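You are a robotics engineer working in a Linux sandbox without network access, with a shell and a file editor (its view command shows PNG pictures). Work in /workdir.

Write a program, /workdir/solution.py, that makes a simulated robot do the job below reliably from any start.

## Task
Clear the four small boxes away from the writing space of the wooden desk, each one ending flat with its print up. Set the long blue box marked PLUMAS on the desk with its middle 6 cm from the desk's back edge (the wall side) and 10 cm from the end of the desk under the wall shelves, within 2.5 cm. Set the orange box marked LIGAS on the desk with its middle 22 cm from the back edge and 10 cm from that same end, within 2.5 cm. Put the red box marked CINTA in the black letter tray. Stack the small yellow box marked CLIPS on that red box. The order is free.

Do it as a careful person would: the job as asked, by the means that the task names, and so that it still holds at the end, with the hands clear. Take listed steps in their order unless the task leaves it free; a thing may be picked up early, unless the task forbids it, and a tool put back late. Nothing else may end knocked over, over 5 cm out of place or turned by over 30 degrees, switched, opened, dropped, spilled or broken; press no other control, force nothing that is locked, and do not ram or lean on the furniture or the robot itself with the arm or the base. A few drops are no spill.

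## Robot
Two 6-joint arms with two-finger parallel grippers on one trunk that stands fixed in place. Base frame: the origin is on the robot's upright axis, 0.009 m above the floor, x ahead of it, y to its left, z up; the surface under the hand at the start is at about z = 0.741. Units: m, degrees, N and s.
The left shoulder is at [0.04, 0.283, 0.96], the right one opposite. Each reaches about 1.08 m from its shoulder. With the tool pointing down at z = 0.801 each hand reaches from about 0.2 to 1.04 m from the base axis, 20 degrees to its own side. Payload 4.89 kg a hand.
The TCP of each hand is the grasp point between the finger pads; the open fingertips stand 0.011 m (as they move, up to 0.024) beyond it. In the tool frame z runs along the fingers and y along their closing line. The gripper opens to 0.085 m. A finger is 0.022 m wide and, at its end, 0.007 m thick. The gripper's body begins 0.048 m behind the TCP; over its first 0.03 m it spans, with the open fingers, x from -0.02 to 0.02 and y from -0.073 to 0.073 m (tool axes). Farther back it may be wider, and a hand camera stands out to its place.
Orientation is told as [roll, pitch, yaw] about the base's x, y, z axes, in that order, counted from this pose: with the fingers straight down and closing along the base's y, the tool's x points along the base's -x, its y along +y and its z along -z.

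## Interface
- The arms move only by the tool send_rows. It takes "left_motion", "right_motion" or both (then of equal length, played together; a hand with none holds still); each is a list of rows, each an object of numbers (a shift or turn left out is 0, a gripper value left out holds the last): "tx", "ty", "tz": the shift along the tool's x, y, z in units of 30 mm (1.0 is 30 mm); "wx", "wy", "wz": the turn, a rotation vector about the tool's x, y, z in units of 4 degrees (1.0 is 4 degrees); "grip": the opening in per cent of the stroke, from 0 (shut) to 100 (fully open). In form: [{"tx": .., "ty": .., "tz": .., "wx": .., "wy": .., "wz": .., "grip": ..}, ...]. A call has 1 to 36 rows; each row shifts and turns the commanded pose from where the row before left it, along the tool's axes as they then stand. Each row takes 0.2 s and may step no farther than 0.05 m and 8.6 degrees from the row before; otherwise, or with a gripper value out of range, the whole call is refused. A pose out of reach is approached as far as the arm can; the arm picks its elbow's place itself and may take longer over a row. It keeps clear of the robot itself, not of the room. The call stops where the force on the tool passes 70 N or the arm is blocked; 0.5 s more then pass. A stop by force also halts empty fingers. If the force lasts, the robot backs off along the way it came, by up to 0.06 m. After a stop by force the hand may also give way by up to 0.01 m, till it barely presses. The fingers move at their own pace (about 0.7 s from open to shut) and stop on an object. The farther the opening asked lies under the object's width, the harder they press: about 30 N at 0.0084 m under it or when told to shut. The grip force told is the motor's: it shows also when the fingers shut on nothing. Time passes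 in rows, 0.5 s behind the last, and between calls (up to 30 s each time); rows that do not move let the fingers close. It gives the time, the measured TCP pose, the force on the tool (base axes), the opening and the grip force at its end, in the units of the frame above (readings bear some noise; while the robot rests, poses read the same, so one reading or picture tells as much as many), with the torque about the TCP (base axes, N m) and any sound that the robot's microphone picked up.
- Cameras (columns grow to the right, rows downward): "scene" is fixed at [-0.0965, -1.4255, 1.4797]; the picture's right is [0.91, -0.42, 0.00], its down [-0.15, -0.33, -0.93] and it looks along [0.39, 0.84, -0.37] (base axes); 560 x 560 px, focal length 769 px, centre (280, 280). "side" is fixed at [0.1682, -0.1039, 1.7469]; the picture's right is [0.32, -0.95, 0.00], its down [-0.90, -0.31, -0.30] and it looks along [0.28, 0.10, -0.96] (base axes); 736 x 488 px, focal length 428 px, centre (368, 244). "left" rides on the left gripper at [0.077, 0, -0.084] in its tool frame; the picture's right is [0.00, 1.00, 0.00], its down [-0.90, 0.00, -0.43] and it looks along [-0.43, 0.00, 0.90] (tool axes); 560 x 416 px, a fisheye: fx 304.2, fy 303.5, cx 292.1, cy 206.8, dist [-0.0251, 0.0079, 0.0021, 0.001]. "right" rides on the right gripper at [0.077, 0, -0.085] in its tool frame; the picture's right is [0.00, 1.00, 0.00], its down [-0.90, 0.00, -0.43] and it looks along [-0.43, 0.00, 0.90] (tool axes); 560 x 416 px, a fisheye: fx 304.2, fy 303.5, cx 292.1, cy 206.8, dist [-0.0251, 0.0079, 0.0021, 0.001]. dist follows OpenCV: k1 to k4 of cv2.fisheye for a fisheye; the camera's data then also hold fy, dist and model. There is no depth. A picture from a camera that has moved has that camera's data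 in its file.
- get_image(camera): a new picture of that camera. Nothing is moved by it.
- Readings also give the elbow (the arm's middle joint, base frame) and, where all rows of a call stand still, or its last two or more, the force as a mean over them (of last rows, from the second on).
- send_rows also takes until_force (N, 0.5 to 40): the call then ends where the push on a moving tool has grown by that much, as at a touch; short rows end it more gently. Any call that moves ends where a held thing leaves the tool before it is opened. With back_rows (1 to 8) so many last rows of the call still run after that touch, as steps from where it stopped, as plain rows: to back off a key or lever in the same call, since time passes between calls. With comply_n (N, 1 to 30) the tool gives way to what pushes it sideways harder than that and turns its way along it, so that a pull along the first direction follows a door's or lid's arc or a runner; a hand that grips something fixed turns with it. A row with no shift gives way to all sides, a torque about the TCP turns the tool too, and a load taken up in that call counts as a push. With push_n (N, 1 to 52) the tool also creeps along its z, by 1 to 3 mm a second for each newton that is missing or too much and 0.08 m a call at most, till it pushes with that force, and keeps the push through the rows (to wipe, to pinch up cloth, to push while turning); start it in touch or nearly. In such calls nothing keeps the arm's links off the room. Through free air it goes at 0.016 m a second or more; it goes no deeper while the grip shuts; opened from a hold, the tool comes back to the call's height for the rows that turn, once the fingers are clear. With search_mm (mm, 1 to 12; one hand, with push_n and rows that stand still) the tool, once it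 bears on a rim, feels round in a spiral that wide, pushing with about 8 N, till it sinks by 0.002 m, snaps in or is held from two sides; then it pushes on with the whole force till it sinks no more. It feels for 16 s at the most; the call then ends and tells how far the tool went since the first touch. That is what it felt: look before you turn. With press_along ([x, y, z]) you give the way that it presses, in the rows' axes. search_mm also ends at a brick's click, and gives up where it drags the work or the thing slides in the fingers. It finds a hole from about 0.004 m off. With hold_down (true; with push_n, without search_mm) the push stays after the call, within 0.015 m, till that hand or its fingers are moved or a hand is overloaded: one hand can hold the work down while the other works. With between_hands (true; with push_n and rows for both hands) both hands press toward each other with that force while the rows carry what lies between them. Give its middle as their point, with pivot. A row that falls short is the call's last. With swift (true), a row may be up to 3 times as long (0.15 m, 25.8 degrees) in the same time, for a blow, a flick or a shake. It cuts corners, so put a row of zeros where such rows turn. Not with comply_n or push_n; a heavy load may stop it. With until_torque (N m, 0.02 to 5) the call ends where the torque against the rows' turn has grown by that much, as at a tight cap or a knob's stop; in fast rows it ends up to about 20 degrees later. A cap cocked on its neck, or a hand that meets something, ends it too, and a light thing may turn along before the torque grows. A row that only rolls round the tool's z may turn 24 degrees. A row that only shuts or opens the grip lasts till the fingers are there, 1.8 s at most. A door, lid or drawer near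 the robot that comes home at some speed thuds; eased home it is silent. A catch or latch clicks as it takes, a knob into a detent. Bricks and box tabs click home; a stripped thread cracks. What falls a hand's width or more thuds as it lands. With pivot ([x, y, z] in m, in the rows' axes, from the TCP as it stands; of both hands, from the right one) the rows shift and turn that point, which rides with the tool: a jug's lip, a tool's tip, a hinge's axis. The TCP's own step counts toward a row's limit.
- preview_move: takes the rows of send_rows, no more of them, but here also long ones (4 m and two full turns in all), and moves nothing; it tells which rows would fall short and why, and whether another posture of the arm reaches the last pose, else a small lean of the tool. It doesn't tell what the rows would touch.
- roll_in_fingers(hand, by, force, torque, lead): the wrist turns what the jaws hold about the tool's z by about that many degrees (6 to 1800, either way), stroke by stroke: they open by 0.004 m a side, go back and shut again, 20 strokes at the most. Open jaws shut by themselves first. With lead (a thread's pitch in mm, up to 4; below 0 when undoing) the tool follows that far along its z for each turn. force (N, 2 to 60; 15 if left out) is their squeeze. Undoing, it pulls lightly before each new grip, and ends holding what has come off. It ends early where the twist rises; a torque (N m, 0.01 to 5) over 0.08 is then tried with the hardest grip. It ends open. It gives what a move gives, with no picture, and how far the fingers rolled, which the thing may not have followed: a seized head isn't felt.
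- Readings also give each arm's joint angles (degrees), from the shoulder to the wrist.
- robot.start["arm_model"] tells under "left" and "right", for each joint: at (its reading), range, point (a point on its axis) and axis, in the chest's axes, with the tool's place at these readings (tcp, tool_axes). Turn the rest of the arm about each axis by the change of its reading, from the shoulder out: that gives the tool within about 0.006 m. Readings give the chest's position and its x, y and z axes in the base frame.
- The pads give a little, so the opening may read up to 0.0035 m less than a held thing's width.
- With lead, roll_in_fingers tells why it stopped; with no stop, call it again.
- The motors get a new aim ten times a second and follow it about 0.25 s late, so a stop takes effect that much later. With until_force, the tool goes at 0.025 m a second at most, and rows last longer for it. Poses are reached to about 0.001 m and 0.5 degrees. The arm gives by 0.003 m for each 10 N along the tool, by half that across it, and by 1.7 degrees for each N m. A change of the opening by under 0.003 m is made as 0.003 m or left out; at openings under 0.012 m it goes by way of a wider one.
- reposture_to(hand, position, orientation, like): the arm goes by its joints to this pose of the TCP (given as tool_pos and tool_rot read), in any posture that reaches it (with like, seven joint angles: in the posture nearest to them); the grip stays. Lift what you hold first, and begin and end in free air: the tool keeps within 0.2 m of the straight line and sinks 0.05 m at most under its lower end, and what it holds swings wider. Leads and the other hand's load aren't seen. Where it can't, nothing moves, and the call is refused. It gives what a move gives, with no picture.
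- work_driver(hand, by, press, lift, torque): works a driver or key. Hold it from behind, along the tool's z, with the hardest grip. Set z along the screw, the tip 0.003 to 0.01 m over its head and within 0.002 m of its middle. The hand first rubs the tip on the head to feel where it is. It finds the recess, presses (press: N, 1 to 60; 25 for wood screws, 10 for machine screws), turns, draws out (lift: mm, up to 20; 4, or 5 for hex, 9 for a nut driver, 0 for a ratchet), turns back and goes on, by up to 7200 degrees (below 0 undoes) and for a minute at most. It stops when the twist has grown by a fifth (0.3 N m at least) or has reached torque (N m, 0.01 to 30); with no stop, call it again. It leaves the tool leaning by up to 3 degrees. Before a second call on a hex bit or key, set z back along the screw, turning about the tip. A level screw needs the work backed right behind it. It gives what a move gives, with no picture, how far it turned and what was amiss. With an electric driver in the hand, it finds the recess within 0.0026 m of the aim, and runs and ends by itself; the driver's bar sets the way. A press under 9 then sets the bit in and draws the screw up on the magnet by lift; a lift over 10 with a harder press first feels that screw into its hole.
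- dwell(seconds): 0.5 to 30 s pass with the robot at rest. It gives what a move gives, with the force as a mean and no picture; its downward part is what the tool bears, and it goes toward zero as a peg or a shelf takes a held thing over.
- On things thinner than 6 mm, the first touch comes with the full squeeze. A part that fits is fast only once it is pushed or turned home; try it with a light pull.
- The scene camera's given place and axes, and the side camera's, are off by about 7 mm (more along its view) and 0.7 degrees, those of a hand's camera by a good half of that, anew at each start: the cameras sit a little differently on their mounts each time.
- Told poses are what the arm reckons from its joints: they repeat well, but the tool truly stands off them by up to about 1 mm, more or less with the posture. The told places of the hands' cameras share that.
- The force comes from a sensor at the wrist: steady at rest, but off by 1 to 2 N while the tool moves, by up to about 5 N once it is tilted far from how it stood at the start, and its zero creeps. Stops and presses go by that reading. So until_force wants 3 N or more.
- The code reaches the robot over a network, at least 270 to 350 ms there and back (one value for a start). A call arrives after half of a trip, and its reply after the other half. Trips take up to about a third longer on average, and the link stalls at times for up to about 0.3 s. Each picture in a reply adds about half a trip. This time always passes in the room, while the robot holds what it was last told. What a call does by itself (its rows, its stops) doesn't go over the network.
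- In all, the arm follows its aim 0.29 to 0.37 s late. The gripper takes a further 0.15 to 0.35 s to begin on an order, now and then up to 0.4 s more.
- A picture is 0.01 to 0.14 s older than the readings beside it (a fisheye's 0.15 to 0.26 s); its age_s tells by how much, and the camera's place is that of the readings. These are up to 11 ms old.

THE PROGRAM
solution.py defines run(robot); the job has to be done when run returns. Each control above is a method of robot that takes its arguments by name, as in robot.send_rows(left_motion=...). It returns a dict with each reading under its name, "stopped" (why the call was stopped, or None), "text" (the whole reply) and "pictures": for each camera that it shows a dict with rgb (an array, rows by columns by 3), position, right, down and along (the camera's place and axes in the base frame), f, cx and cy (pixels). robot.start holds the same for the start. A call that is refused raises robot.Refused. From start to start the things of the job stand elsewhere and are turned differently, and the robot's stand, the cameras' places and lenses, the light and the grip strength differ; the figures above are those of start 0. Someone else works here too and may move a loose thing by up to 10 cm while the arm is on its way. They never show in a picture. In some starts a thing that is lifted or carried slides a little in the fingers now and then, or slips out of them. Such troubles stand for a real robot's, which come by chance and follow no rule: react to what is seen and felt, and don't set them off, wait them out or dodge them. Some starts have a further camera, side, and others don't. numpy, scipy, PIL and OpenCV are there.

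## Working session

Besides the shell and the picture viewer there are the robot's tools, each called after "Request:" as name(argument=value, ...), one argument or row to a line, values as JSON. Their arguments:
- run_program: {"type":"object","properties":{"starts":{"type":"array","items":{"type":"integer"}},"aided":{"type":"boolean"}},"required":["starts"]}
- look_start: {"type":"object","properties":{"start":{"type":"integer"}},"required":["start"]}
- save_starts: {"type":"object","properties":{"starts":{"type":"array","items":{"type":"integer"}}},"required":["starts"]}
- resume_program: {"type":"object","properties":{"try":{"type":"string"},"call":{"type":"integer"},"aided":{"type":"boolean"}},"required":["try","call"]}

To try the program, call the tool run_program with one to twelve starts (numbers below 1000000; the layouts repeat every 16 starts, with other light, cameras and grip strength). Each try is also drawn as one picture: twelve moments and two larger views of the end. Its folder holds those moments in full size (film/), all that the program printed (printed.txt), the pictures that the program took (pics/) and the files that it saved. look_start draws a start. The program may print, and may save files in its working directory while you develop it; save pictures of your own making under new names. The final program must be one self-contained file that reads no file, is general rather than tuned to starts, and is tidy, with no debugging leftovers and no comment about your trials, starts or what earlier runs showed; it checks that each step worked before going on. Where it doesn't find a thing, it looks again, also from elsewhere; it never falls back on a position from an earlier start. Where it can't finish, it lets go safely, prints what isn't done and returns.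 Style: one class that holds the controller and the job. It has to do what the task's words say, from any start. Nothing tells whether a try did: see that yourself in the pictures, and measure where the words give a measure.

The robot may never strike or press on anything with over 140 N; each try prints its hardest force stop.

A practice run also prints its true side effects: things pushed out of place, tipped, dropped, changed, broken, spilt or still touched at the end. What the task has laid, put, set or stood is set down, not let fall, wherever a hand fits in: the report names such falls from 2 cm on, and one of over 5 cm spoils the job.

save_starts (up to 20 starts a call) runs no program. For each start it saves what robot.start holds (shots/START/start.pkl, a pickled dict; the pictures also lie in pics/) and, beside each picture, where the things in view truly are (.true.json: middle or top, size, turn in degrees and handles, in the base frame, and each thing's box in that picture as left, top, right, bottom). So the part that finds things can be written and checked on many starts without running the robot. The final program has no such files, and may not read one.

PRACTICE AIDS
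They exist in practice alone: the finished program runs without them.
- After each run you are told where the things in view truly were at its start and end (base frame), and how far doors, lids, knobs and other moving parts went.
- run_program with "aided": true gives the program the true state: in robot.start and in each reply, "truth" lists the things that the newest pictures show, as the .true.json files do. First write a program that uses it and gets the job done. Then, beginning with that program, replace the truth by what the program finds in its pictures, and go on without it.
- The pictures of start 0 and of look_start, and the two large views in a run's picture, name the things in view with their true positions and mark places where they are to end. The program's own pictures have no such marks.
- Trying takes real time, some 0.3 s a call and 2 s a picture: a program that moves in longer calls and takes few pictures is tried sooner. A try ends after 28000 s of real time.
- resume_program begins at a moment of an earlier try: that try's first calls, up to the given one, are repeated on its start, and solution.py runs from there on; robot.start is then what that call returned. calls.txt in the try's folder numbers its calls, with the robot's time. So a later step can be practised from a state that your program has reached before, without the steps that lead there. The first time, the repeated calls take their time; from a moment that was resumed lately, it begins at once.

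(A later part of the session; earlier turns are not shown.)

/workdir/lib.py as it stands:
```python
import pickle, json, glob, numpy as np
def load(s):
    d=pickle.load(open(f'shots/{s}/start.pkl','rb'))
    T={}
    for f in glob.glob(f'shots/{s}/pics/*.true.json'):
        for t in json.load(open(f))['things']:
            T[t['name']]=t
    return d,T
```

View /workdir/pics/m_scene.png

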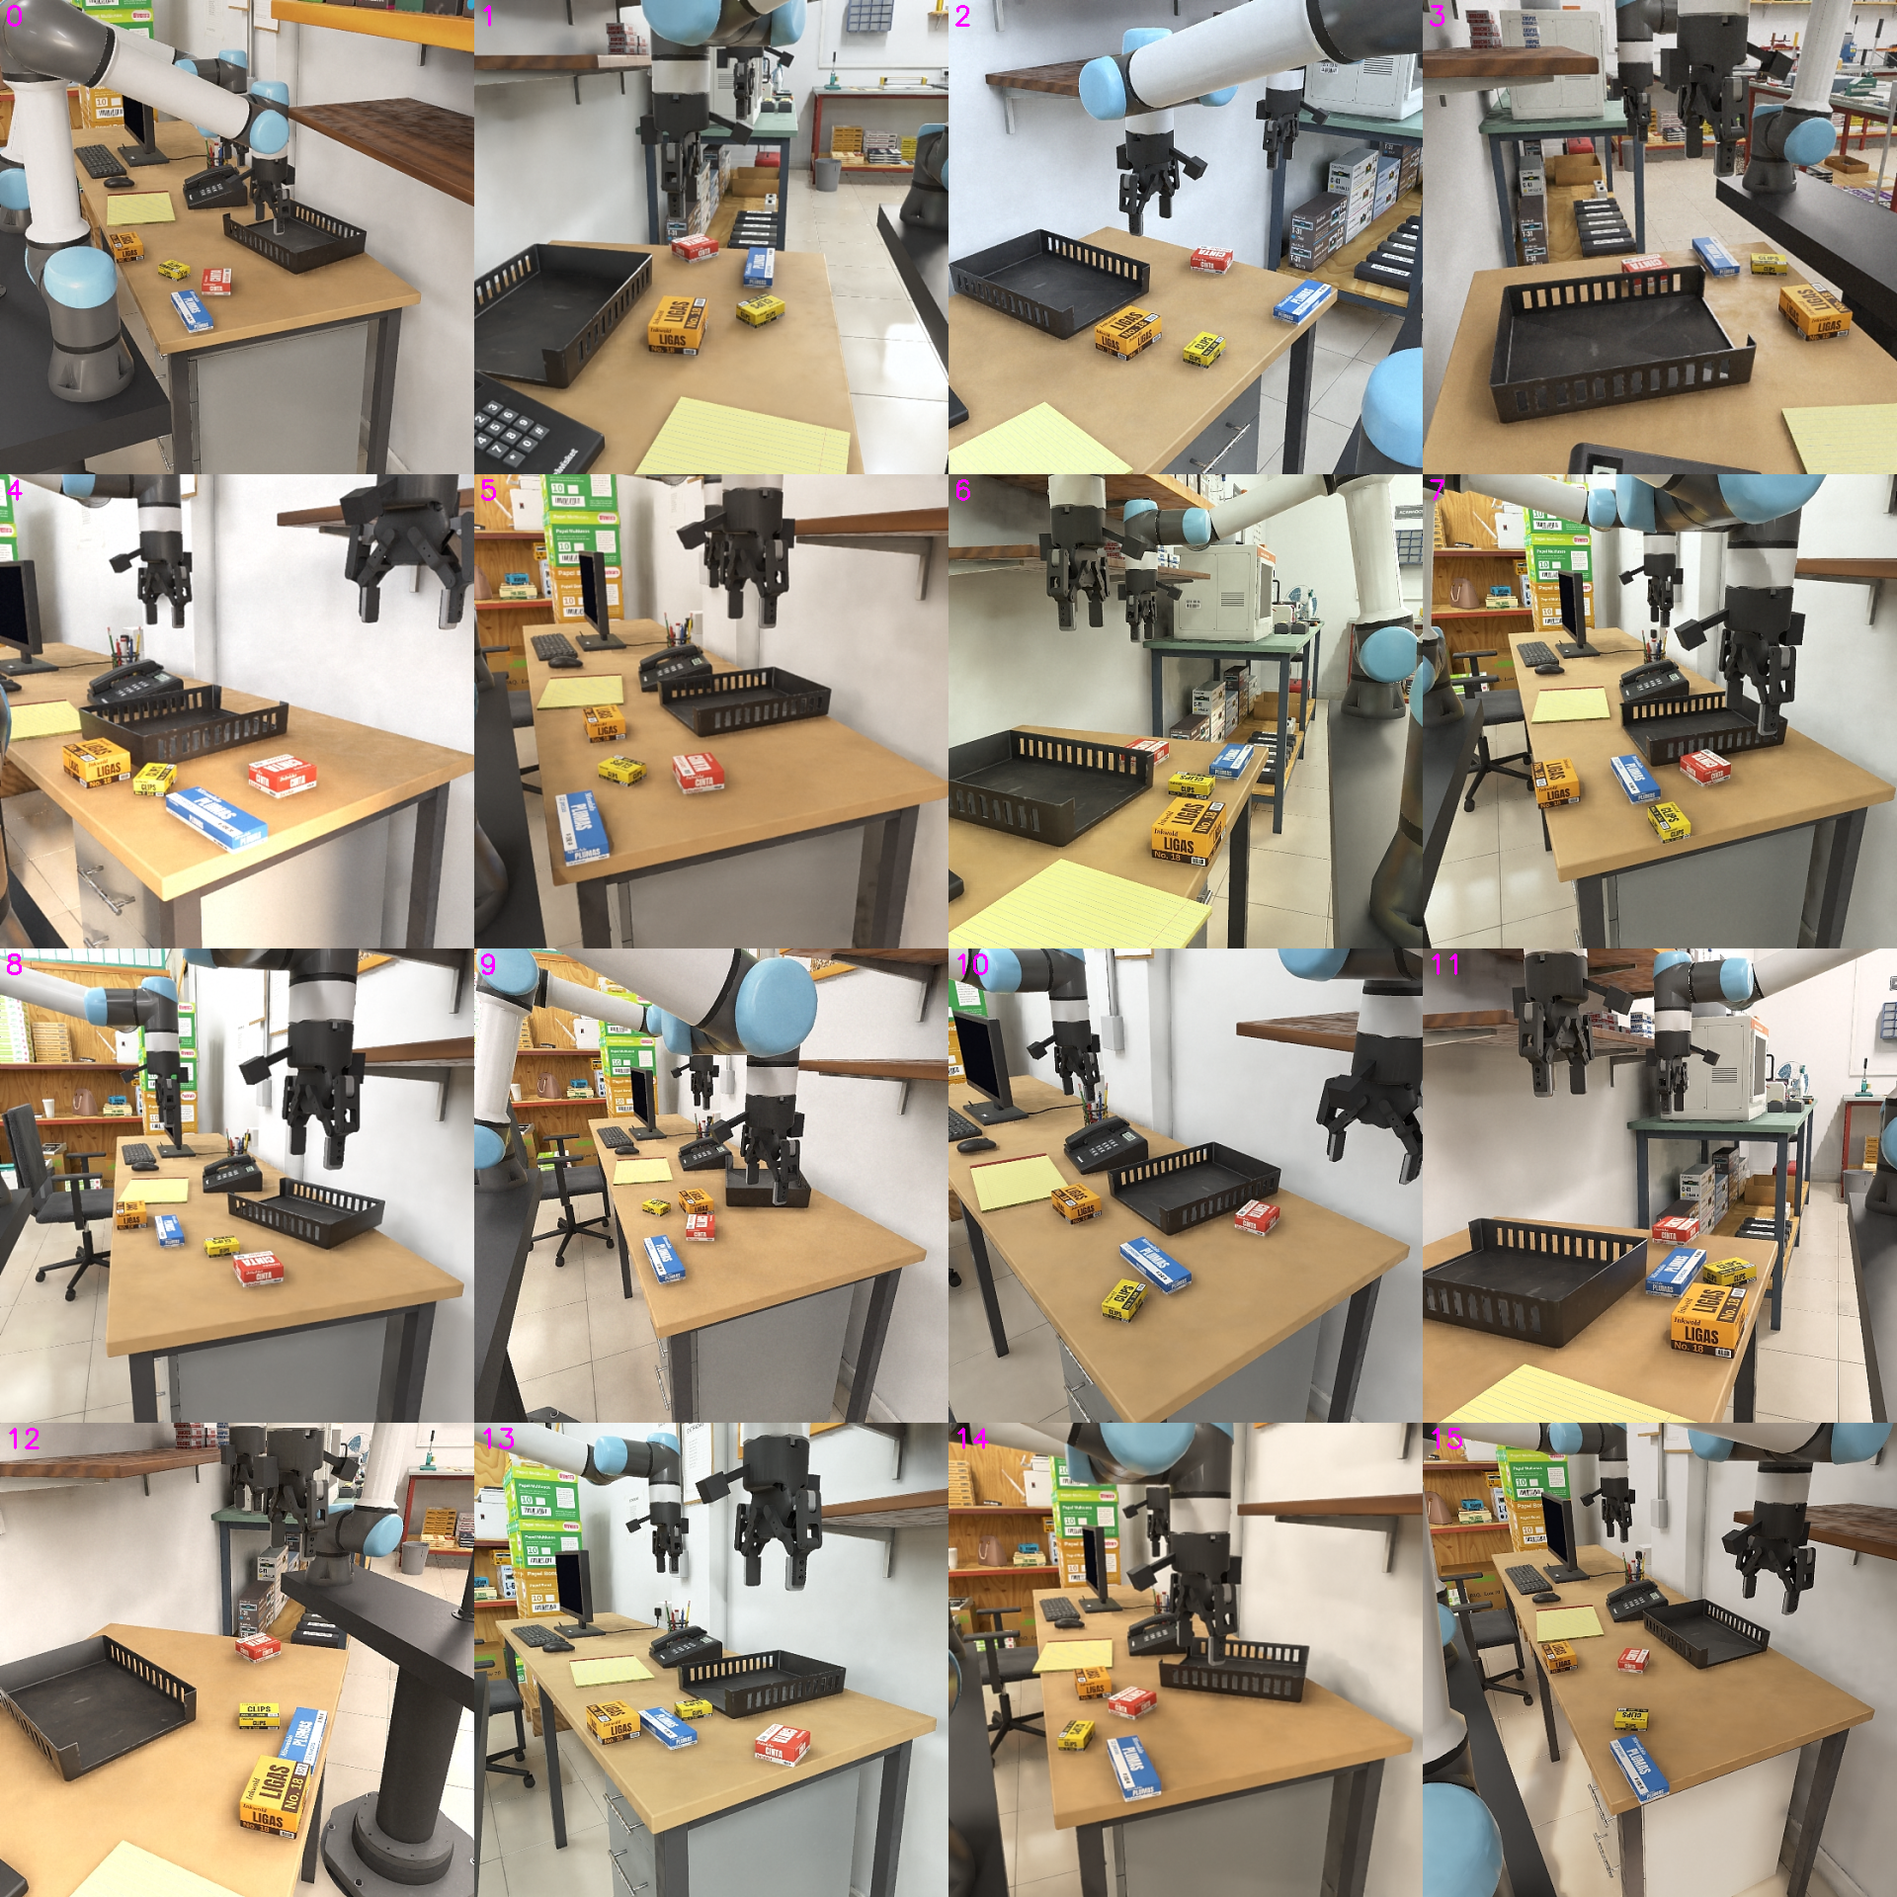

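View /workdir/pics/m_side.png

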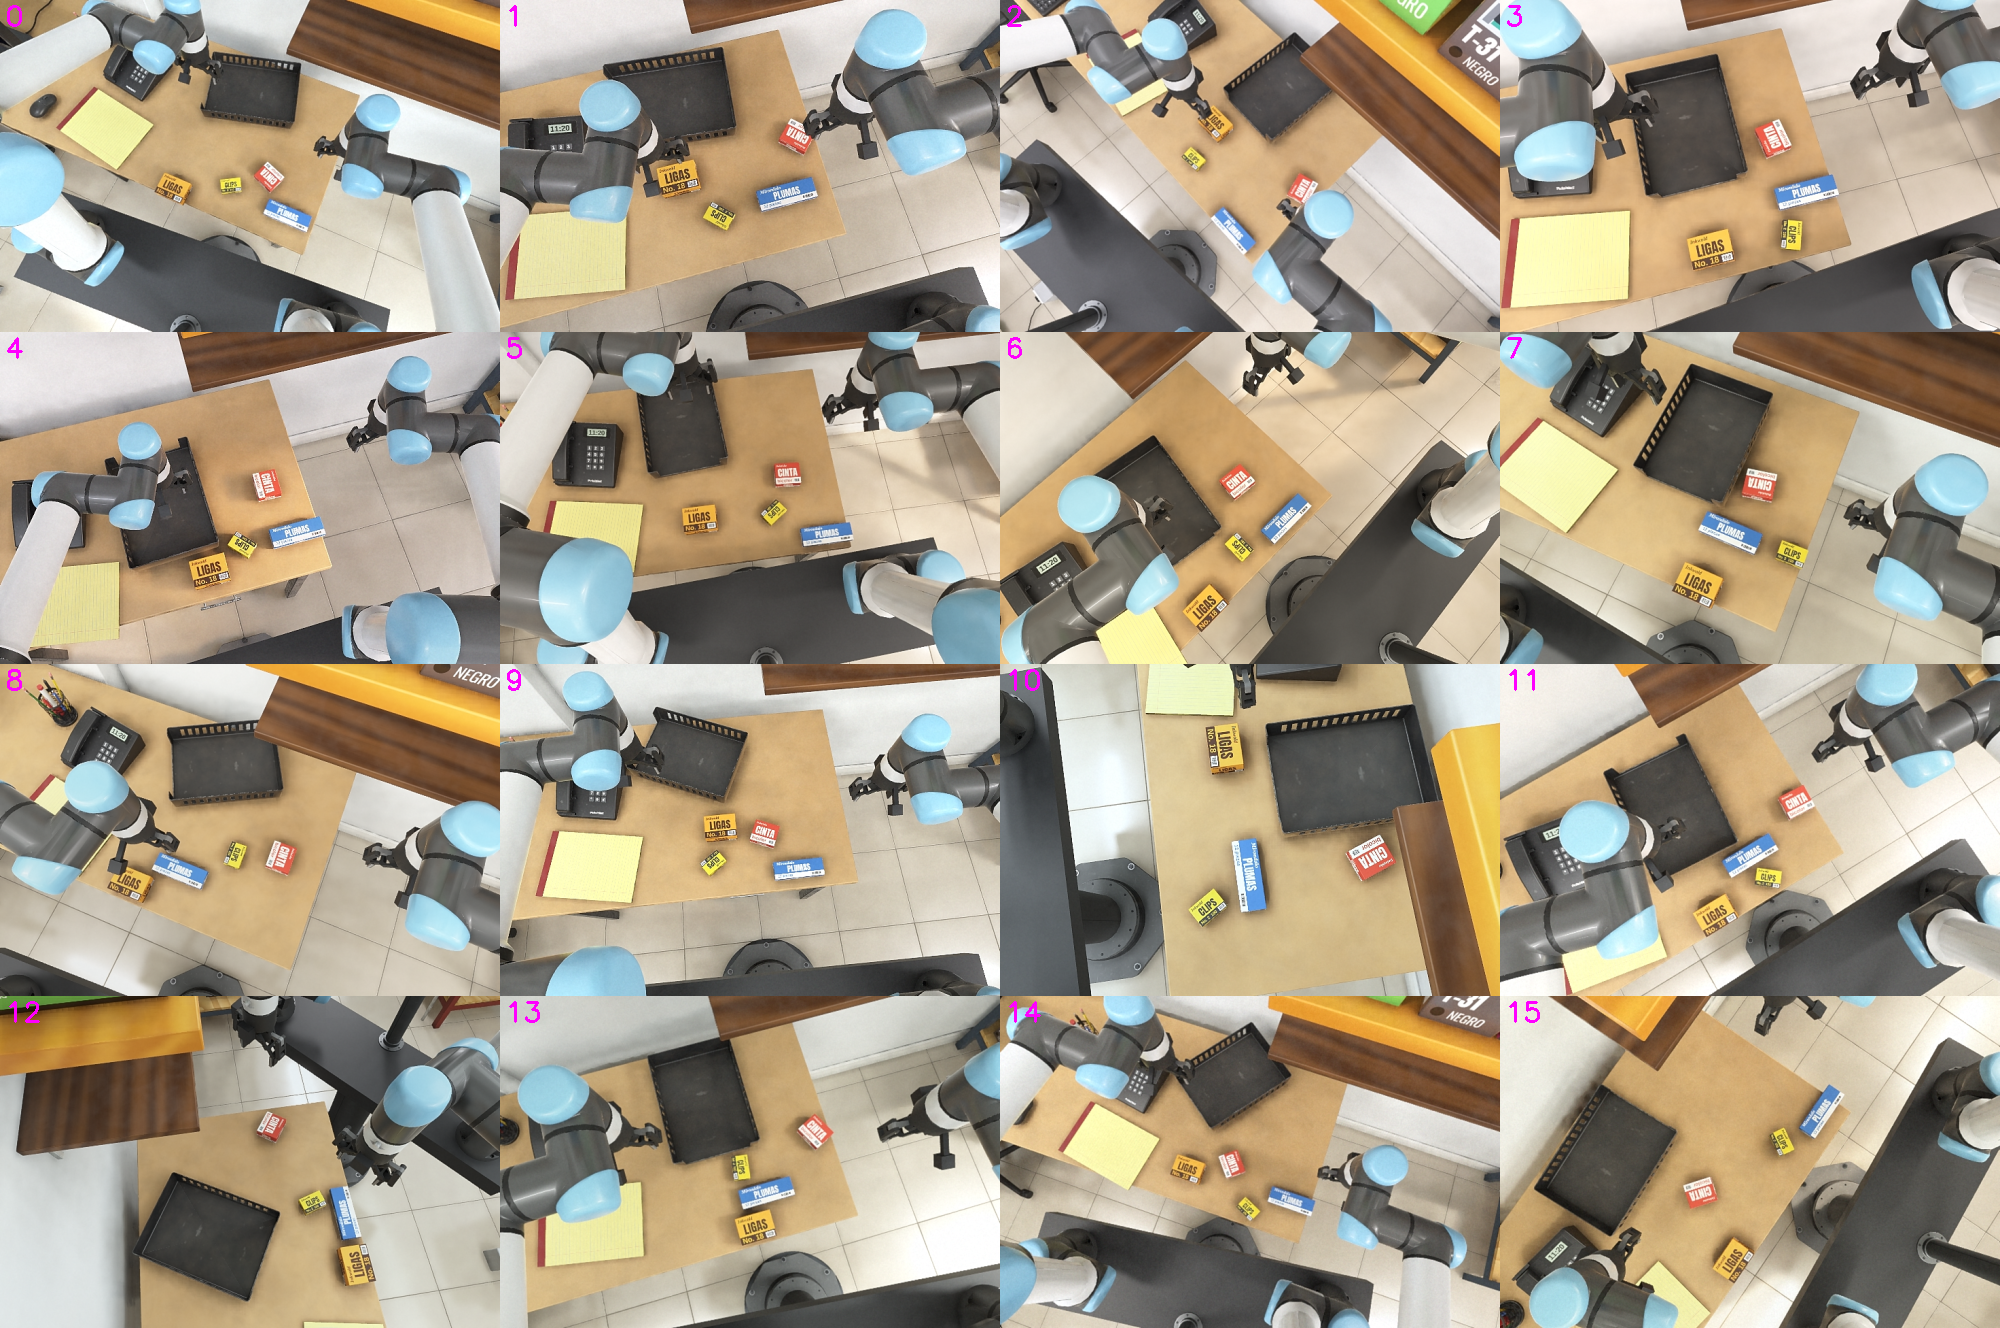

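View /workdir/pics/m_right.png

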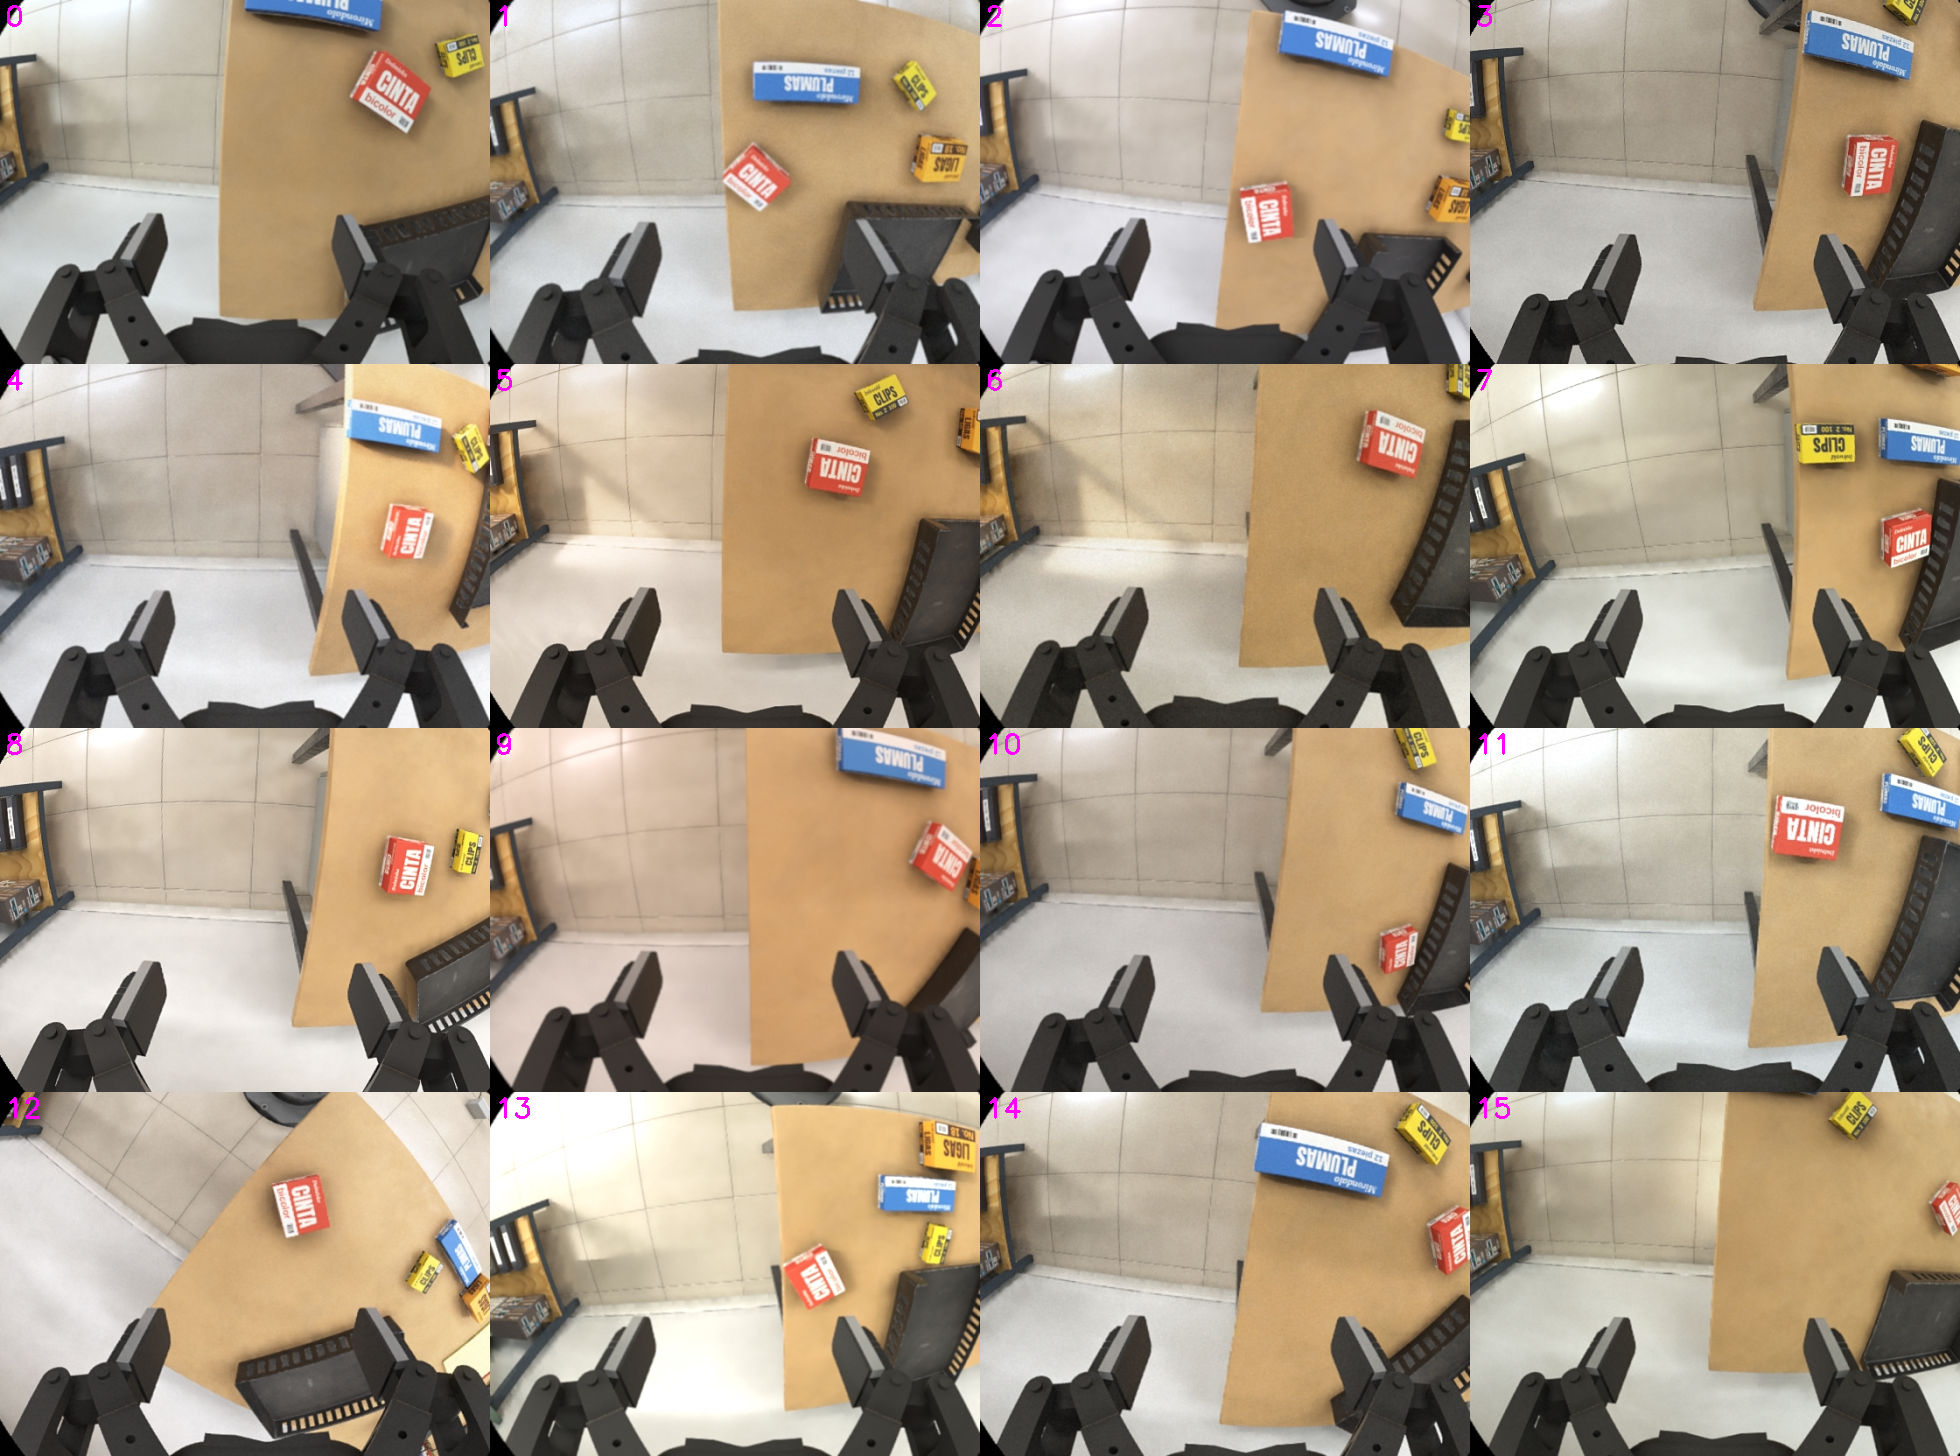

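Request:
save_starts(
  starts=[20,21,22,23,24,25,26,27,28,29,30,31,32,33,34,35,36,37,38,39],
)

```text
shots/20: start.pkl, pics/000_scene.true.json, pics/000_right.true.json, pics/000_left.true.json, pics/000_side.true.json
shots/21: start.pkl, pics/000_scene.true.json, pics/000_right.true.json, pics/000_left.true.json, pics/000_side.true.json
shots/22: start.pkl, pics/000_scene.true.json, pics/000_right.true.json, pics/000_left.true.json, pics/000_side.true.json
shots/23: start.pkl, pics/000_scene.true.json, pics/000_right.true.json, pics/000_left.true.json, pics/000_side.true.json
shots/24: start.pkl, pics/000_scene.true.json, pics/000_right.true.json, pics/000_left.true.json, pics/000_side.true.json
shots/25: start.pkl, pics/000_scene.true.json, pics/000_right.true.json, pics/000_left.true.json, pics/000_side.true.json
shots/26: start.pkl, pics/000_scene.true.json, pics/000_right.true.json, pics/000_left.true.json, pics/000_side.true.json
shots/27: start.pkl, pics/000_scene.true.json, pics/000_right.true.json, pics/000_left.true.json, pics/000_side.true.json
shots/28: start.pkl, pics/000_scene.true.json, pics/000_right.true.json, pics/000_left.true.json, pics/000_side.true.json
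shots/29: start.pkl, pics/000_scene.true.json, pics/000_right.true.json, pics/000_left.true.json, pics/000_side.true.json
shots/30: start.pkl, pics/000_scene.true.json, pics/000_right.true.json, pics/000_left.true.json, pics/000_side.true.json
shots/31: start.pkl, pics/000_scene.true.json, pics/000_right.true.json, pics/000_left.true.json, pics/000_side.true.json
shots/32: start.pkl, pics/000_scene.true.json, pics/000_right.true.json, pics/000_left.true.json, pics/000_side.true.json
shots/33: start.pkl, pics/000_scene.true.json, pics/000_right.true.json, pics/000_left.true.json, pics/000_side.true.json
shots/34: start.pkl, pics/000_scene.true.json, pics/000_right.true.json, pics/000_left.true.json, pics/000_side.true.json
shots/35: start.pkl, pics/000_scene.true.json, pics/000_right.true.json, pics/000_left.true.json, pics/000_side.true.json
shots/36: start.pkl, pics/000_scene.true.json, pics/000_right.true.json, pics/000_left.true.json, pics/000_side.true.json
shots/37: start.pkl, pics/000_scene.true.json, pics/000_right.true.json, pics/000_left.true.json, pics/000_side.true.json
shots/38: start.pkl, pics/000_scene.true.json, pics/000_right.true.json, pics/000_left.true.json, pics/000_side.true.json
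shots/39: start.pkl, pics/000_scene.true.json, pics/000_right.true.json, pics/000_left.true.json, pics/000_side.true.json
```

Request:
save_starts(
  starts=[40,41,42,43,44,45,46,47,48,49,50,51,52,53,54,55,56,57,58,59],
)

```text
shots/40: start.pkl, pics/000_scene.true.json, pics/000_right.true.json, pics/000_left.true.json, pics/000_side.true.json
shots/41: start.pkl, pics/000_scene.true.json, pics/000_right.true.json, pics/000_left.true.json, pics/000_side.true.json
shots/42: start.pkl, pics/000_scene.true.json, pics/000_right.true.json, pics/000_left.true.json, pics/000_side.true.json
shots/43: start.pkl, pics/000_scene.true.json, pics/000_right.true.json, pics/000_left.true.json, pics/000_side.true.json
shots/44: start.pkl, pics/000_scene.true.json, pics/000_right.true.json, pics/000_left.true.json, pics/000_side.true.json
shots/45: start.pkl, pics/000_scene.true.json, pics/000_right.true.json, pics/000_left.true.json, pics/000_side.true.json
shots/46: start.pkl, pics/000_scene.true.json, pics/000_right.true.json, pics/000_left.true.json, pics/000_side.true.json
shots/47: start.pkl, pics/000_scene.true.json, pics/000_right.true.json, pics/000_left.true.json, pics/000_side.true.json
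shots/48: start.pkl, pics/000_scene.true.json, pics/000_right.true.json, pics/000_left.true.json, pics/000_side.true.json
shots/49: start.pkl, pics/000_scene.true.json, pics/000_right.true.json, pics/000_left.true.json, pics/000_side.true.json
shots/50: start.pkl, pics/000_scene.true.json, pics/000_right.true.json, pics/000_left.true.json, pics/000_side.true.json
shots/51: start.pkl, pics/000_scene.true.json, pics/000_right.true.json, pics/000_left.true.json, pics/000_side.true.json
shots/52: start.pkl, pics/000_scene.true.json, pics/000_right.true.json, pics/000_left.true.json, pics/000_side.true.json
shots/53: start.pkl, pics/000_scene.true.json, pics/000_right.true.json, pics/000_left.true.json, pics/000_side.true.json
shots/54: start.pkl, pics/000_scene.true.json, pics/000_right.true.json, pics/000_left.true.json, pics/000_side.true.json
shots/55: start.pkl, pics/000_scene.true.json, pics/000_right.true.json, pics/000_left.true.json, pics/000_side.true.json
shots/56: start.pkl, pics/000_scene.true.json, pics/000_right.true.json, pics/000_left.true.json, pics/000_side.true.json
shots/57: start.pkl, pics/000_scene.true.json, pics/000_right.true.json, pics/000_left.true.json, pics/000_side.true.json
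shots/58: start.pkl, pics/000_scene.true.json, pics/000_right.true.json, pics/000_left.true.json, pics/000_side.true.json
shots/59: start.pkl, pics/000_scene.true.json, pics/000_right.true.json, pics/000_left.true.json, pics/000_side.true.json
```

Request:
save_starts(
  starts=[60,61,62,63,64,65,66,67,68,69,70,71,72,73,74,75,76,77,78,79],
)

```text
shots/60: start.pkl, pics/000_scene.true.json, pics/000_right.true.json, pics/000_left.true.json, pics/000_side.true.json
shots/61: start.pkl, pics/000_scene.true.json, pics/000_right.true.json, pics/000_left.true.json, pics/000_side.true.json
shots/62: start.pkl, pics/000_scene.true.json, pics/000_right.true.json, pics/000_left.true.json, pics/000_side.true.json
shots/63: start.pkl, pics/000_scene.true.json, pics/000_right.true.json, pics/000_left.true.json, pics/000_side.true.json
shots/64: start.pkl, pics/000_scene.true.json, pics/000_right.true.json, pics/000_left.true.json, pics/000_side.true.json
shots/65: start.pkl, pics/000_scene.true.json, pics/000_right.true.json, pics/000_left.true.json, pics/000_side.true.json
shots/66: start.pkl, pics/000_scene.true.json, pics/000_right.true.json, pics/000_left.true.json, pics/000_side.true.json
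shots/67: start.pkl, pics/000_scene.true.json, pics/000_right.true.json, pics/000_left.true.json, pics/000_side.true.json
shots/68: start.pkl, pics/000_scene.true.json, pics/000_right.true.json, pics/000_left.true.json, pics/000_side.true.json
shots/69: start.pkl, pics/000_scene.true.json, pics/000_right.true.json, pics/000_left.true.json, pics/000_side.true.json
shots/70: start.pkl, pics/000_scene.true.json, pics/000_right.true.json, pics/000_left.true.json, pics/000_side.true.json
shots/71: start.pkl, pics/000_scene.true.json, pics/000_right.true.json, pics/000_left.true.json, pics/000_side.true.json
shots/72: start.pkl, pics/000_scene.true.json, pics/000_right.true.json, pics/000_left.true.json, pics/000_side.true.json
shots/73: start.pkl, pics/000_scene.true.json, pics/000_right.true.json, pics/000_left.true.json, pics/000_side.true.json
shots/74: start.pkl, pics/000_scene.true.json, pics/000_right.true.json, pics/000_left.true.json, pics/000_side.true.json
shots/75: start.pkl, pics/000_scene.true.json, pics/000_right.true.json, pics/000_left.true.json, pics/000_side.true.json
shots/76: start.pkl, pics/000_scene.true.json, pics/000_right.true.json, pics/000_left.true.json, pics/000_side.true.json
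shots/77: start.pkl, pics/000_scene.true.json, pics/000_right.true.json, pics/000_left.true.json, pics/000_side.true.json
shots/78: start.pkl, pics/000_scene.true.json, pics/000_right.true.json, pics/000_left.true.json, pics/000_side.true.json
shots/79: start.pkl, pics/000_scene.true.json, pics/000_right.true.json, pics/000_left.true.json, pics/000_side.true.json
```

Request:
look_start(
  start=12,
)

```text
clock: 0.0
left_tool_pos: [0.5271, 0.19, 1.0701]
left_tool_rot: [0.0, 0.0, 0.0]
left_wrist_force: [0.0, 0.0, 0.0]
left_wrist_torque: [0.0, 0.0, 0.0]
left_gripper_width: 0.0852
left_grasp_force: 0.1
left_joint angles: [11.3, 2.4, 0.0, 98.2, 100.6, 90.0, 11.3]
left_elbow: [0.076, 0.41, 1.3851]
right_tool_pos: [0.4413, -0.1731, 1.0768]
right_tool_rot: [0.0, 0.0, 0.0]
right_wrist_force: [0.0, 0.0, 0.0]
right_wrist_torque: [0.0, 0.0, 0.0]
right_gripper_width: 0.0852
right_grasp_force: 0.0
right_joint angles: [15.7, -7.2, 0.0, 106.3, 99.2, 90.0, 15.7]
right_elbow: [0.0069, -0.428, 1.382]
chest position: [0.0, 0.0, 0.96]
chest axes: [[1.0, 0.0, 0.0], [0.0, 1.0, 0.0], [0.0, 0.0, 1.0]]
pictures: runs/005_start12/pics/000_scene.png, runs/005_start12/pics/000_right.png, runs/005_start12/pics/000_left.png, runs/005_start12/pics/000_side.png
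```

```bash
cd /workdir; cat >> lib.py <<'E'
def desk(T):
    """corner (back/right), u = toward front from back edge, v = along the desk away from the end"""
    if 'clerk desk top' not in T: return None
    t=T['clerk desk top']; a=np.radians(t['yaw'])
    e=np.array([np.cos(a),np.sin(a)]); b=np.array([-np.sin(a),np.cos(a)])
    c=np.array(t['top'][:2])+e*t['size'][0]/2+b*t['size'][1]/2
    return c,-b,-e,t['top'][2]
E
python3 -c "
from lib import *
np.set_printoptions(precision=3,suppress=True,linewidth=250)
for L in range(16):
  for s in range(L,80,16):
    d,T=load(s)
    D=desk(T)
    if D is None: print(s,'no desk',T['pen box']['yaw'],[T[k]['centre'][:2] for k in ('pen box','rubber band box','ink ribbon box','paper clip box','letter tray')]); continue
    c,u,v,z=D
    print(s,c,T['clerk desk top']['yaw'],z,*[ (np.array(T[k]['centre'][:2])-c)@np.array([u,v]).T for k in ('pen box','rubber band box','ink ribbon box','paper clip box','letter tray')], T['letter tray']['centre'][:2], d['pictures']['right']['f'], len(d['pictures']))
"
```

```text
0 [ 0.872 -0.303] -94.0 0.741 [0.542 0.078] [0.611 0.472] [0.443 0.186] [0.522 0.296] [0.153 0.372] [0.745, 0.079] 304.2 4
16 [ 0.976 -0.261] -94.0 0.749 [0.542 0.079] [0.611 0.472] [0.444 0.186] [0.523 0.297] [0.153 0.372] [0.849, 0.121] 304.2 4
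32 [ 0.872 -0.303] -94.0 0.746 [0.542 0.078] [0.611 0.472] [0.443 0.186] [0.522 0.296] [0.153 0.372] [0.745, 0.079] 304.2 4
48 [ 0.872 -0.303] -94.0 0.745 [0.542 0.078] [0.611 0.472] [0.443 0.186] [0.522 0.296] [0.153 0.372] [0.745, 0.079] 304.2 4
64 [ 0.976 -0.261] -94.0 0.749 [0.542 0.079] [0.611 0.472] [0.444 0.186] [0.523 0.297] [0.153 0.372] [0.849, 0.121] 304.2 4
1 [ 0.955 -0.263] -89.0 0.75 [0.501 0.108] [0.387 0.376] [0.352 0.034] [0.51  0.296] [0.156 0.352] [0.793, 0.086] 304.2 4
17 [ 0.955 -0.263] -89.0 0.749 [0.501 0.108] [0.387 0.376] [0.352 0.034] [0.51  0.296] [0.156 0.352] [0.793, 0.086] 304.2 4
33 [ 0.955 -0.263] -89.0 0.749 [0.501 0.108] [0.387 0.376] [0.352 0.034] [0.51  0.296] [0.156 0.352] [0.793, 0.086] 304.2 4
49 [ 0.955 -0.263] -89.0 0.747 [0.501 0.108] [0.387 0.376] [0.352 0.034] [0.51  0.296] [0.156 0.352] [0.793, 0.086] 304.2 4
65 [ 0.904 -0.214] -89.0 0.752 [0.5   0.108] [0.386 0.377] [0.351 0.034] [0.509 0.296] [0.156 0.352] [0.742, 0.135] 304.2 4
2 [ 0.963 -0.312] -96.0 0.758 [0.61  0.099] [0.408 0.407] [0.353 0.04 ] [0.546 0.366] [0.143 0.342] [0.857, 0.044] 304.2 4
18 [ 0.963 -0.312] -96.0 0.75 [0.61  0.099] [0.408 0.407] [0.353 0.04 ] [0.546 0.366] [0.143 0.342] [0.857, 0.044] 304.2 4
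34 [ 0.963 -0.312] -96.0 0.744 [0.61  0.099] [0.408 0.407] [0.353 0.04 ] [0.546 0.366] [0.143 0.342] [0.857, 0.044] 304.2 4
50 [ 0.963 -0.312] -96.0 0.741 [0.61  0.099] [0.408 0.408] [0.353 0.04 ] [0.546 0.366] [0.143 0.342] [0.857, 0.044] 304.2 4
66 [ 0.963 -0.312] -96.0 0.748 [0.61  0.099] [0.408 0.408] [0.353 0.04 ] [0.546 0.366] [0.143 0.342] [0.857, 0.044] 304.2 4
3 [ 0.835 -0.218] -94.0 0.743 [0.487 0.057] [0.568 0.321] [0.327 0.101] [0.581 0.125] [0.239 0.316] [0.619, 0.114] 304.2 4
19 [ 0.931 -0.275] -94.0 0.756 [0.487 0.057] [0.568 0.321] [0.327 0.1  ] [0.581 0.124] [0.238 0.315] [0.715, 0.056] 304.2 4
35 [ 0.931 -0.275] -94.0 0.758 [0.487 0.057] [0.568 0.321] [0.327 0.1  ] [0.581 0.124] [0.238 0.315] [0.715, 0.056] 304.2 4
51 [ 0.931 -0.275] -94.0 0.756 [0.487 0.057] [0.568 0.321] [0.327 0.1  ] [0.581 0.124] [0.238 0.315] [0.715, 0.056] 304.2 4
67 [ 0.931 -0.275] -94.0 0.747 [0.487 0.057] [0.568 0.321] [0.327 0.1  ] [0.581 0.124] [0.238 0.315] [0.715, 0.056] 304.2 4
4 [ 0.937 -0.293] -91.0 0.758 [0.515 0.05 ] [0.561 0.32 ] [0.352 0.096] [0.51  0.213] [0.331 0.41 ] [0.614, 0.122] 304.2 4
20 [ 0.937 -0.293] -91.0 0.745 [0.515 0.05 ] [0.561 0.32 ] [0.352 0.096] [0.51  0.213] [0.331 0.41 ] [0.614, 0.122] 304.2 4
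36 [ 0.937 -0.293] -91.0 0.749 [0.515 0.05 ] [0.561 0.32 ] [0.352 0.096] [0.51  0.213] [0.331 0.41 ] [0.614, 0.122] 304.2 4
52 [ 0.937 -0.293] -91.0 0.754 [0.515 0.05 ] [0.561 0.32 ] [0.352 0.096] [0.51  0.213] [0.331 0.41 ] [0.614, 0.122] 304.2 4
68 [ 0.937 -0.293] -91.0 0.758 [0.515 0.05 ] [0.561 0.32 ] [0.352 0.096] [0.51  0.213] [0.331 0.41 ] [0.614, 0.122] 304.2 4
5 [ 0.811 -0.337] -93.0 0.743 [0.583 0.052] [0.491 0.434] [0.375 0.143] [0.494 0.205] [0.152 0.466] [0.684, 0.137] 304.2 4
21 [ 0.965 -0.244] -93.0 0.756 [0.583 0.052] [0.489 0.433] [0.375 0.143] [0.494 0.205] [0.151 0.466] [0.839, 0.23] 304.2 4
37 [ 0.811 -0.337] -93.0 0.743 [0.583 0.052] [0.491 0.434] [0.375 0.143] [0.494 0.205] [0.152 0.466] [0.684, 0.137] 304.2 4
53 [ 0.811 -0.337] -93.0 0.74 [0.583 0.052] [0.491 0.434] [0.375 0.143] [0.494 0.205] [0.152 0.466] [0.684, 0.137] 304.2 4
69 [ 0.811 -0.337] -93.0 0.741 [0.583 0.052] [0.491 0.434] [0.375 0.143] [0.494 0.205] [0.152 0.466] [0.684, 0.137] 304.2 4
6 [ 0.925 -0.24 ] -93.0 0.747 [0.584 0.132] [0.602 0.464] [0.406 0.157] [0.548 0.286] [0.293 0.386] [0.653, 0.161] 304.2 4
22 [ 1.019 -0.345] -93.0 0.76 [0.583 0.132] [0.601 0.465] [0.405 0.157] [0.547 0.286] [0.292 0.386] [0.748, 0.056] 304.2 4
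38 [ 1.02  -0.345] -93.0 0.758 [0.584 0.132] [0.602 0.464] [0.406 0.157] [0.548 0.286] [0.293 0.386] [0.748, 0.056] 304.2 4
54 [ 1.02  -0.345] -93.0 0.76 [0.584 0.132] [0.602 0.464] [0.406 0.157] [0.548 0.286] [0.293 0.386] [0.748, 0.056] 304.2 4
70 [ 0.925 -0.24 ] -93.0 0.743 [0.584 0.132] [0.602 0.464] [0.406 0.157] [0.548 0.286] [0.293 0.386] [0.653, 0.161] 304.2 4
7 [ 0.971 -0.103] -85.0 0.758 [0.459 0.177] [0.61  0.194] [0.313 0.158] [0.451 0.014] [0.236 0.348] [0.706, 0.223] 304.2 4
23 [ 0.971 -0.103] -85.0 0.752 [0.459 0.177] [0.61  0.194] [0.313 0.158] [0.451 0.014] [0.236 0.348] [0.706, 0.223] 304.2 4
39 [ 0.971 -0.103] -85.0 0.759 [0.459 0.177] [0.61  0.194] [0.313 0.158] [0.451 0.014] [0.236 0.348] [0.706, 0.223] 304.2 4
55 [ 0.925 -0.157] -85.0 0.744 [0.458 0.177] [0.609 0.194] [0.312 0.158] [0.45  0.014] [0.236 0.348] [0.66, 0.169] 304.2 4
71 [ 0.971 -0.103] -85.0 0.755 [0.459 0.177] [0.61  0.194] [0.313 0.158] [0.451 0.014] [0.236 0.348] [0.706, 0.223] 304.2 4
8 [ 0.999 -0.24 ] -93.0 0.753 [0.496 0.372] [0.582 0.485] [0.35  0.111] [0.393 0.24 ] [0.131 0.388] [0.889, 0.155] 304.2 4
24 [ 0.899 -0.236] -93.0 0.746 [0.496 0.373] [0.582 0.486] [0.351 0.112] [0.393 0.241] [0.131 0.389] [0.789, 0.16] 304.2 4
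40 [ 0.999 -0.24 ] -93.0 0.759 [0.496 0.372] [0.582 0.485] [0.35  0.111] [0.393 0.24 ] [0.131 0.388] [0.889, 0.155] 304.2 4
56 [ 0.999 -0.241] -93.0 0.753 [0.496 0.373] [0.582 0.486] [0.351 0.112] [0.393 0.241] [0.131 0.389] [0.889, 0.155] 304.2 4
72 [ 0.899 -0.236] -93.0 0.741 [0.496 0.373] [0.582 0.486] [0.351 0.112] [0.393 0.241] [0.131 0.389] [0.789, 0.16] 304.2 4
9 [ 1.032 -0.247] -89.0 0.741 [0.576 0.167] [0.418 0.398] [0.452 0.258] [0.529 0.432] [0.144 0.483] [0.88, 0.233] 304.2 4
25 [ 1.032 -0.247] -89.0 0.746 [0.576 0.167] [0.418 0.398] [0.452 0.258] [0.529 0.432] [0.144 0.483] [0.88, 0.233] 304.2 4
41 [ 1.032 -0.247] -89.0 0.741 [0.576 0.167] [0.418 0.398] [0.452 0.258] [0.529 0.432] [0.144 0.483] [0.88, 0.233] 304.2 4
57 [ 1.032 -0.247] -89.0 0.758 [0.576 0.167] [0.418 0.398] [0.452 0.258] [0.529 0.432] [0.144 0.483] [0.88, 0.233] 304.2 4
73 [ 1.032 -0.247] -89.0 0.742 [0.576 0.167] [0.418 0.398] [0.452 0.258] [0.529 0.432] [0.144 0.483] [0.88, 0.233] 304.2 4
10 [ 0.958 -0.287] -94.0 0.758 [0.428 0.232] [0.445 0.526] [0.158 0.233] [0.524 0.173] [0.174 0.432] [0.814, 0.156] 304.2 4
26 [ 0.905 -0.334] -94.0 0.744 [0.428 0.232] [0.445 0.526] [0.158 0.233] [0.524 0.173] [0.174 0.432] [0.761, 0.109] 304.2 4
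42 [ 0.905 -0.334] -94.0 0.742 [0.428 0.232] [0.445 0.526] [0.158 0.233] [0.524 0.173] [0.174 0.432] [0.761, 0.109] 304.2 4
58 [ 0.958 -0.287] -94.0 0.759 [0.428 0.232] [0.445 0.526] [0.158 0.233] [0.524 0.173] [0.174 0.432] [0.814, 0.156] 304.2 4
74 [ 0.905 -0.334] -94.0 0.743 [0.428 0.232] [0.445 0.526] [0.158 0.233] [0.524 0.173] [0.174 0.432] [0.761, 0.109] 304.2 4
11 [ 0.932 -0.246] -91.0 0.759 [0.499 0.219] [0.593 0.383] [0.437 0.027] [0.58  0.207] [0.273 0.34 ] [0.665, 0.099] 304.2 4
27 [ 0.932 -0.246] -91.0 0.742 [0.499 0.219] [0.593 0.383] [0.437 0.027] [0.58  0.207] [0.273 0.34 ] [0.665, 0.099] 304.2 4
43 [ 0.932 -0.246] -91.0 0.742 [0.499 0.219] [0.593 0.383] [0.437 0.027] [0.58  0.207] [0.273 0.34 ] [0.665, 0.099] 304.2 4
59 [ 0.932 -0.246] -91.0 0.757 [0.499 0.219] [0.593 0.383] [0.437 0.027] [0.58  0.207] [0.273 0.34 ] [0.665, 0.099] 304.2 4
75 [ 0.932 -0.246] -91.0 0.752 [0.499 0.219] [0.593 0.383] [0.437 0.027] [0.58  0.207] [0.273 0.34 ] [0.665, 0.099] 304.2 4
12 no desk -130.0 [[0.519, 0.242], [0.622, 0.35], [0.445, -0.108], [0.559, 0.151], [0.835, -0.014]]
28 [ 0.953 -0.126] -85.0 0.744 [0.594 0.378] [0.585 0.528] [0.426 0.063] [0.506 0.335] [0.189 0.385] [0.731, 0.241] 304.2 4
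44 [ 0.958 -0.176] -85.0 0.753 [0.595 0.378] [0.586 0.528] [0.427 0.063] [0.506 0.335] [0.189 0.386] [0.736, 0.192] 304.2 4
60 [ 0.953 -0.126] -85.0 0.743 [0.594 0.378] [0.585 0.528] [0.426 0.063] [0.506 0.335] [0.189 0.385] [0.731, 0.241] 304.2 4
76 [ 0.732 -0.431] -130.0 0.751 [0.595 0.377] [0.586 0.528] [0.428 0.062] [0.507 0.334] [0.189 0.385] [0.835, -0.014] 304.2 4
13 [ 0.99  -0.094] -85.0 0.749 [0.495 0.219] [0.581 0.276] [0.359 0.029] [0.404 0.272] [0.18  0.326] [0.782, 0.215] 304.2 4
29 [ 0.99  -0.094] -85.0 0.756 [0.495 0.219] [0.581 0.276] [0.359 0.029] [0.404 0.272] [0.18  0.326] [0.782, 0.215] 304.2 4
45 [ 0.99  -0.094] -85.0 0.757 [0.495 0.219] [0.581 0.276] [0.359 0.029] [0.404 0.272] [0.18  0.326] [0.782, 0.215] 304.2 4
61 [ 0.99  -0.094] -85.0 0.745 [0.495 0.219] [0.581 0.276] [0.359 0.029] [0.404 0.272] [0.18  0.326] [0.782, 0.215] 304.2 4
77 [ 0.99  -0.094] -85.0 0.74 [0.495 0.219] [0.581 0.276] [0.359 0.029] [0.404 0.272] [0.18  0.326] [0.782, 0.215] 304.2 4
14 [ 0.865 -0.359] -97.0 0.754 [0.505 0.05 ] [0.518 0.423] [0.451 0.286] [0.579 0.183] [0.15  0.389] [0.763, 0.046] 304.2 4
30 [ 0.915 -0.366] -97.0 0.748 [0.506 0.051] [0.519 0.424] [0.451 0.286] [0.58  0.183] [0.151 0.39 ] [0.812, 0.04] 304.2 4
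46 [ 0.915 -0.366] -97.0 0.742 [0.506 0.051] [0.519 0.424] [0.451 0.286] [0.58  0.183] [0.151 0.39 ] [0.812, 0.04] 304.2 4
62 [ 0.865 -0.359] -97.0 0.752 [0.505 0.05 ] [0.519 0.423] [0.451 0.286] [0.579 0.183] [0.15 0.39] [0.763, 0.047] 304.2 4
78 [ 0.915 -0.366] -97.0 0.747 [0.506 0.051] [0.519 0.424] [0.451 0.286] [0.58  0.183] [0.151 0.39 ] [0.812, 0.04] 304.2 4
15 [ 0.938 -0.261] -94.0 0.758 [0.57  0.036] [0.596 0.532] [0.411 0.428] [0.523 0.177] [0.147 0.496] [0.826, 0.244] 304.2 4
31 [ 0.884 -0.307] -94.0 0.741 [0.569 0.036] [0.596 0.532] [0.411 0.428] [0.522 0.177] [0.146 0.496] [0.773, 0.198] 304.2 4
47 [ 0.938 -0.261] -94.0 0.756 [0.57  0.036] [0.596 0.532] [0.411 0.428] [0.523 0.177] [0.147 0.496] [0.826, 0.244] 304.2 4
63 [ 0.938 -0.261] -94.0 0.759 [0.57  0.036] [0.596 0.532] [0.411 0.428] [0.523 0.177] [0.147 0.496] [0.826, 0.244] 304.2 4
79 [ 0.884 -0.307] -94.0 0.742 [0.569 0.036] [0.596 0.532] [0.411 0.428] [0.522 0.177] [0.146 0.496] [0.773, 0.198] 304.2 4
```

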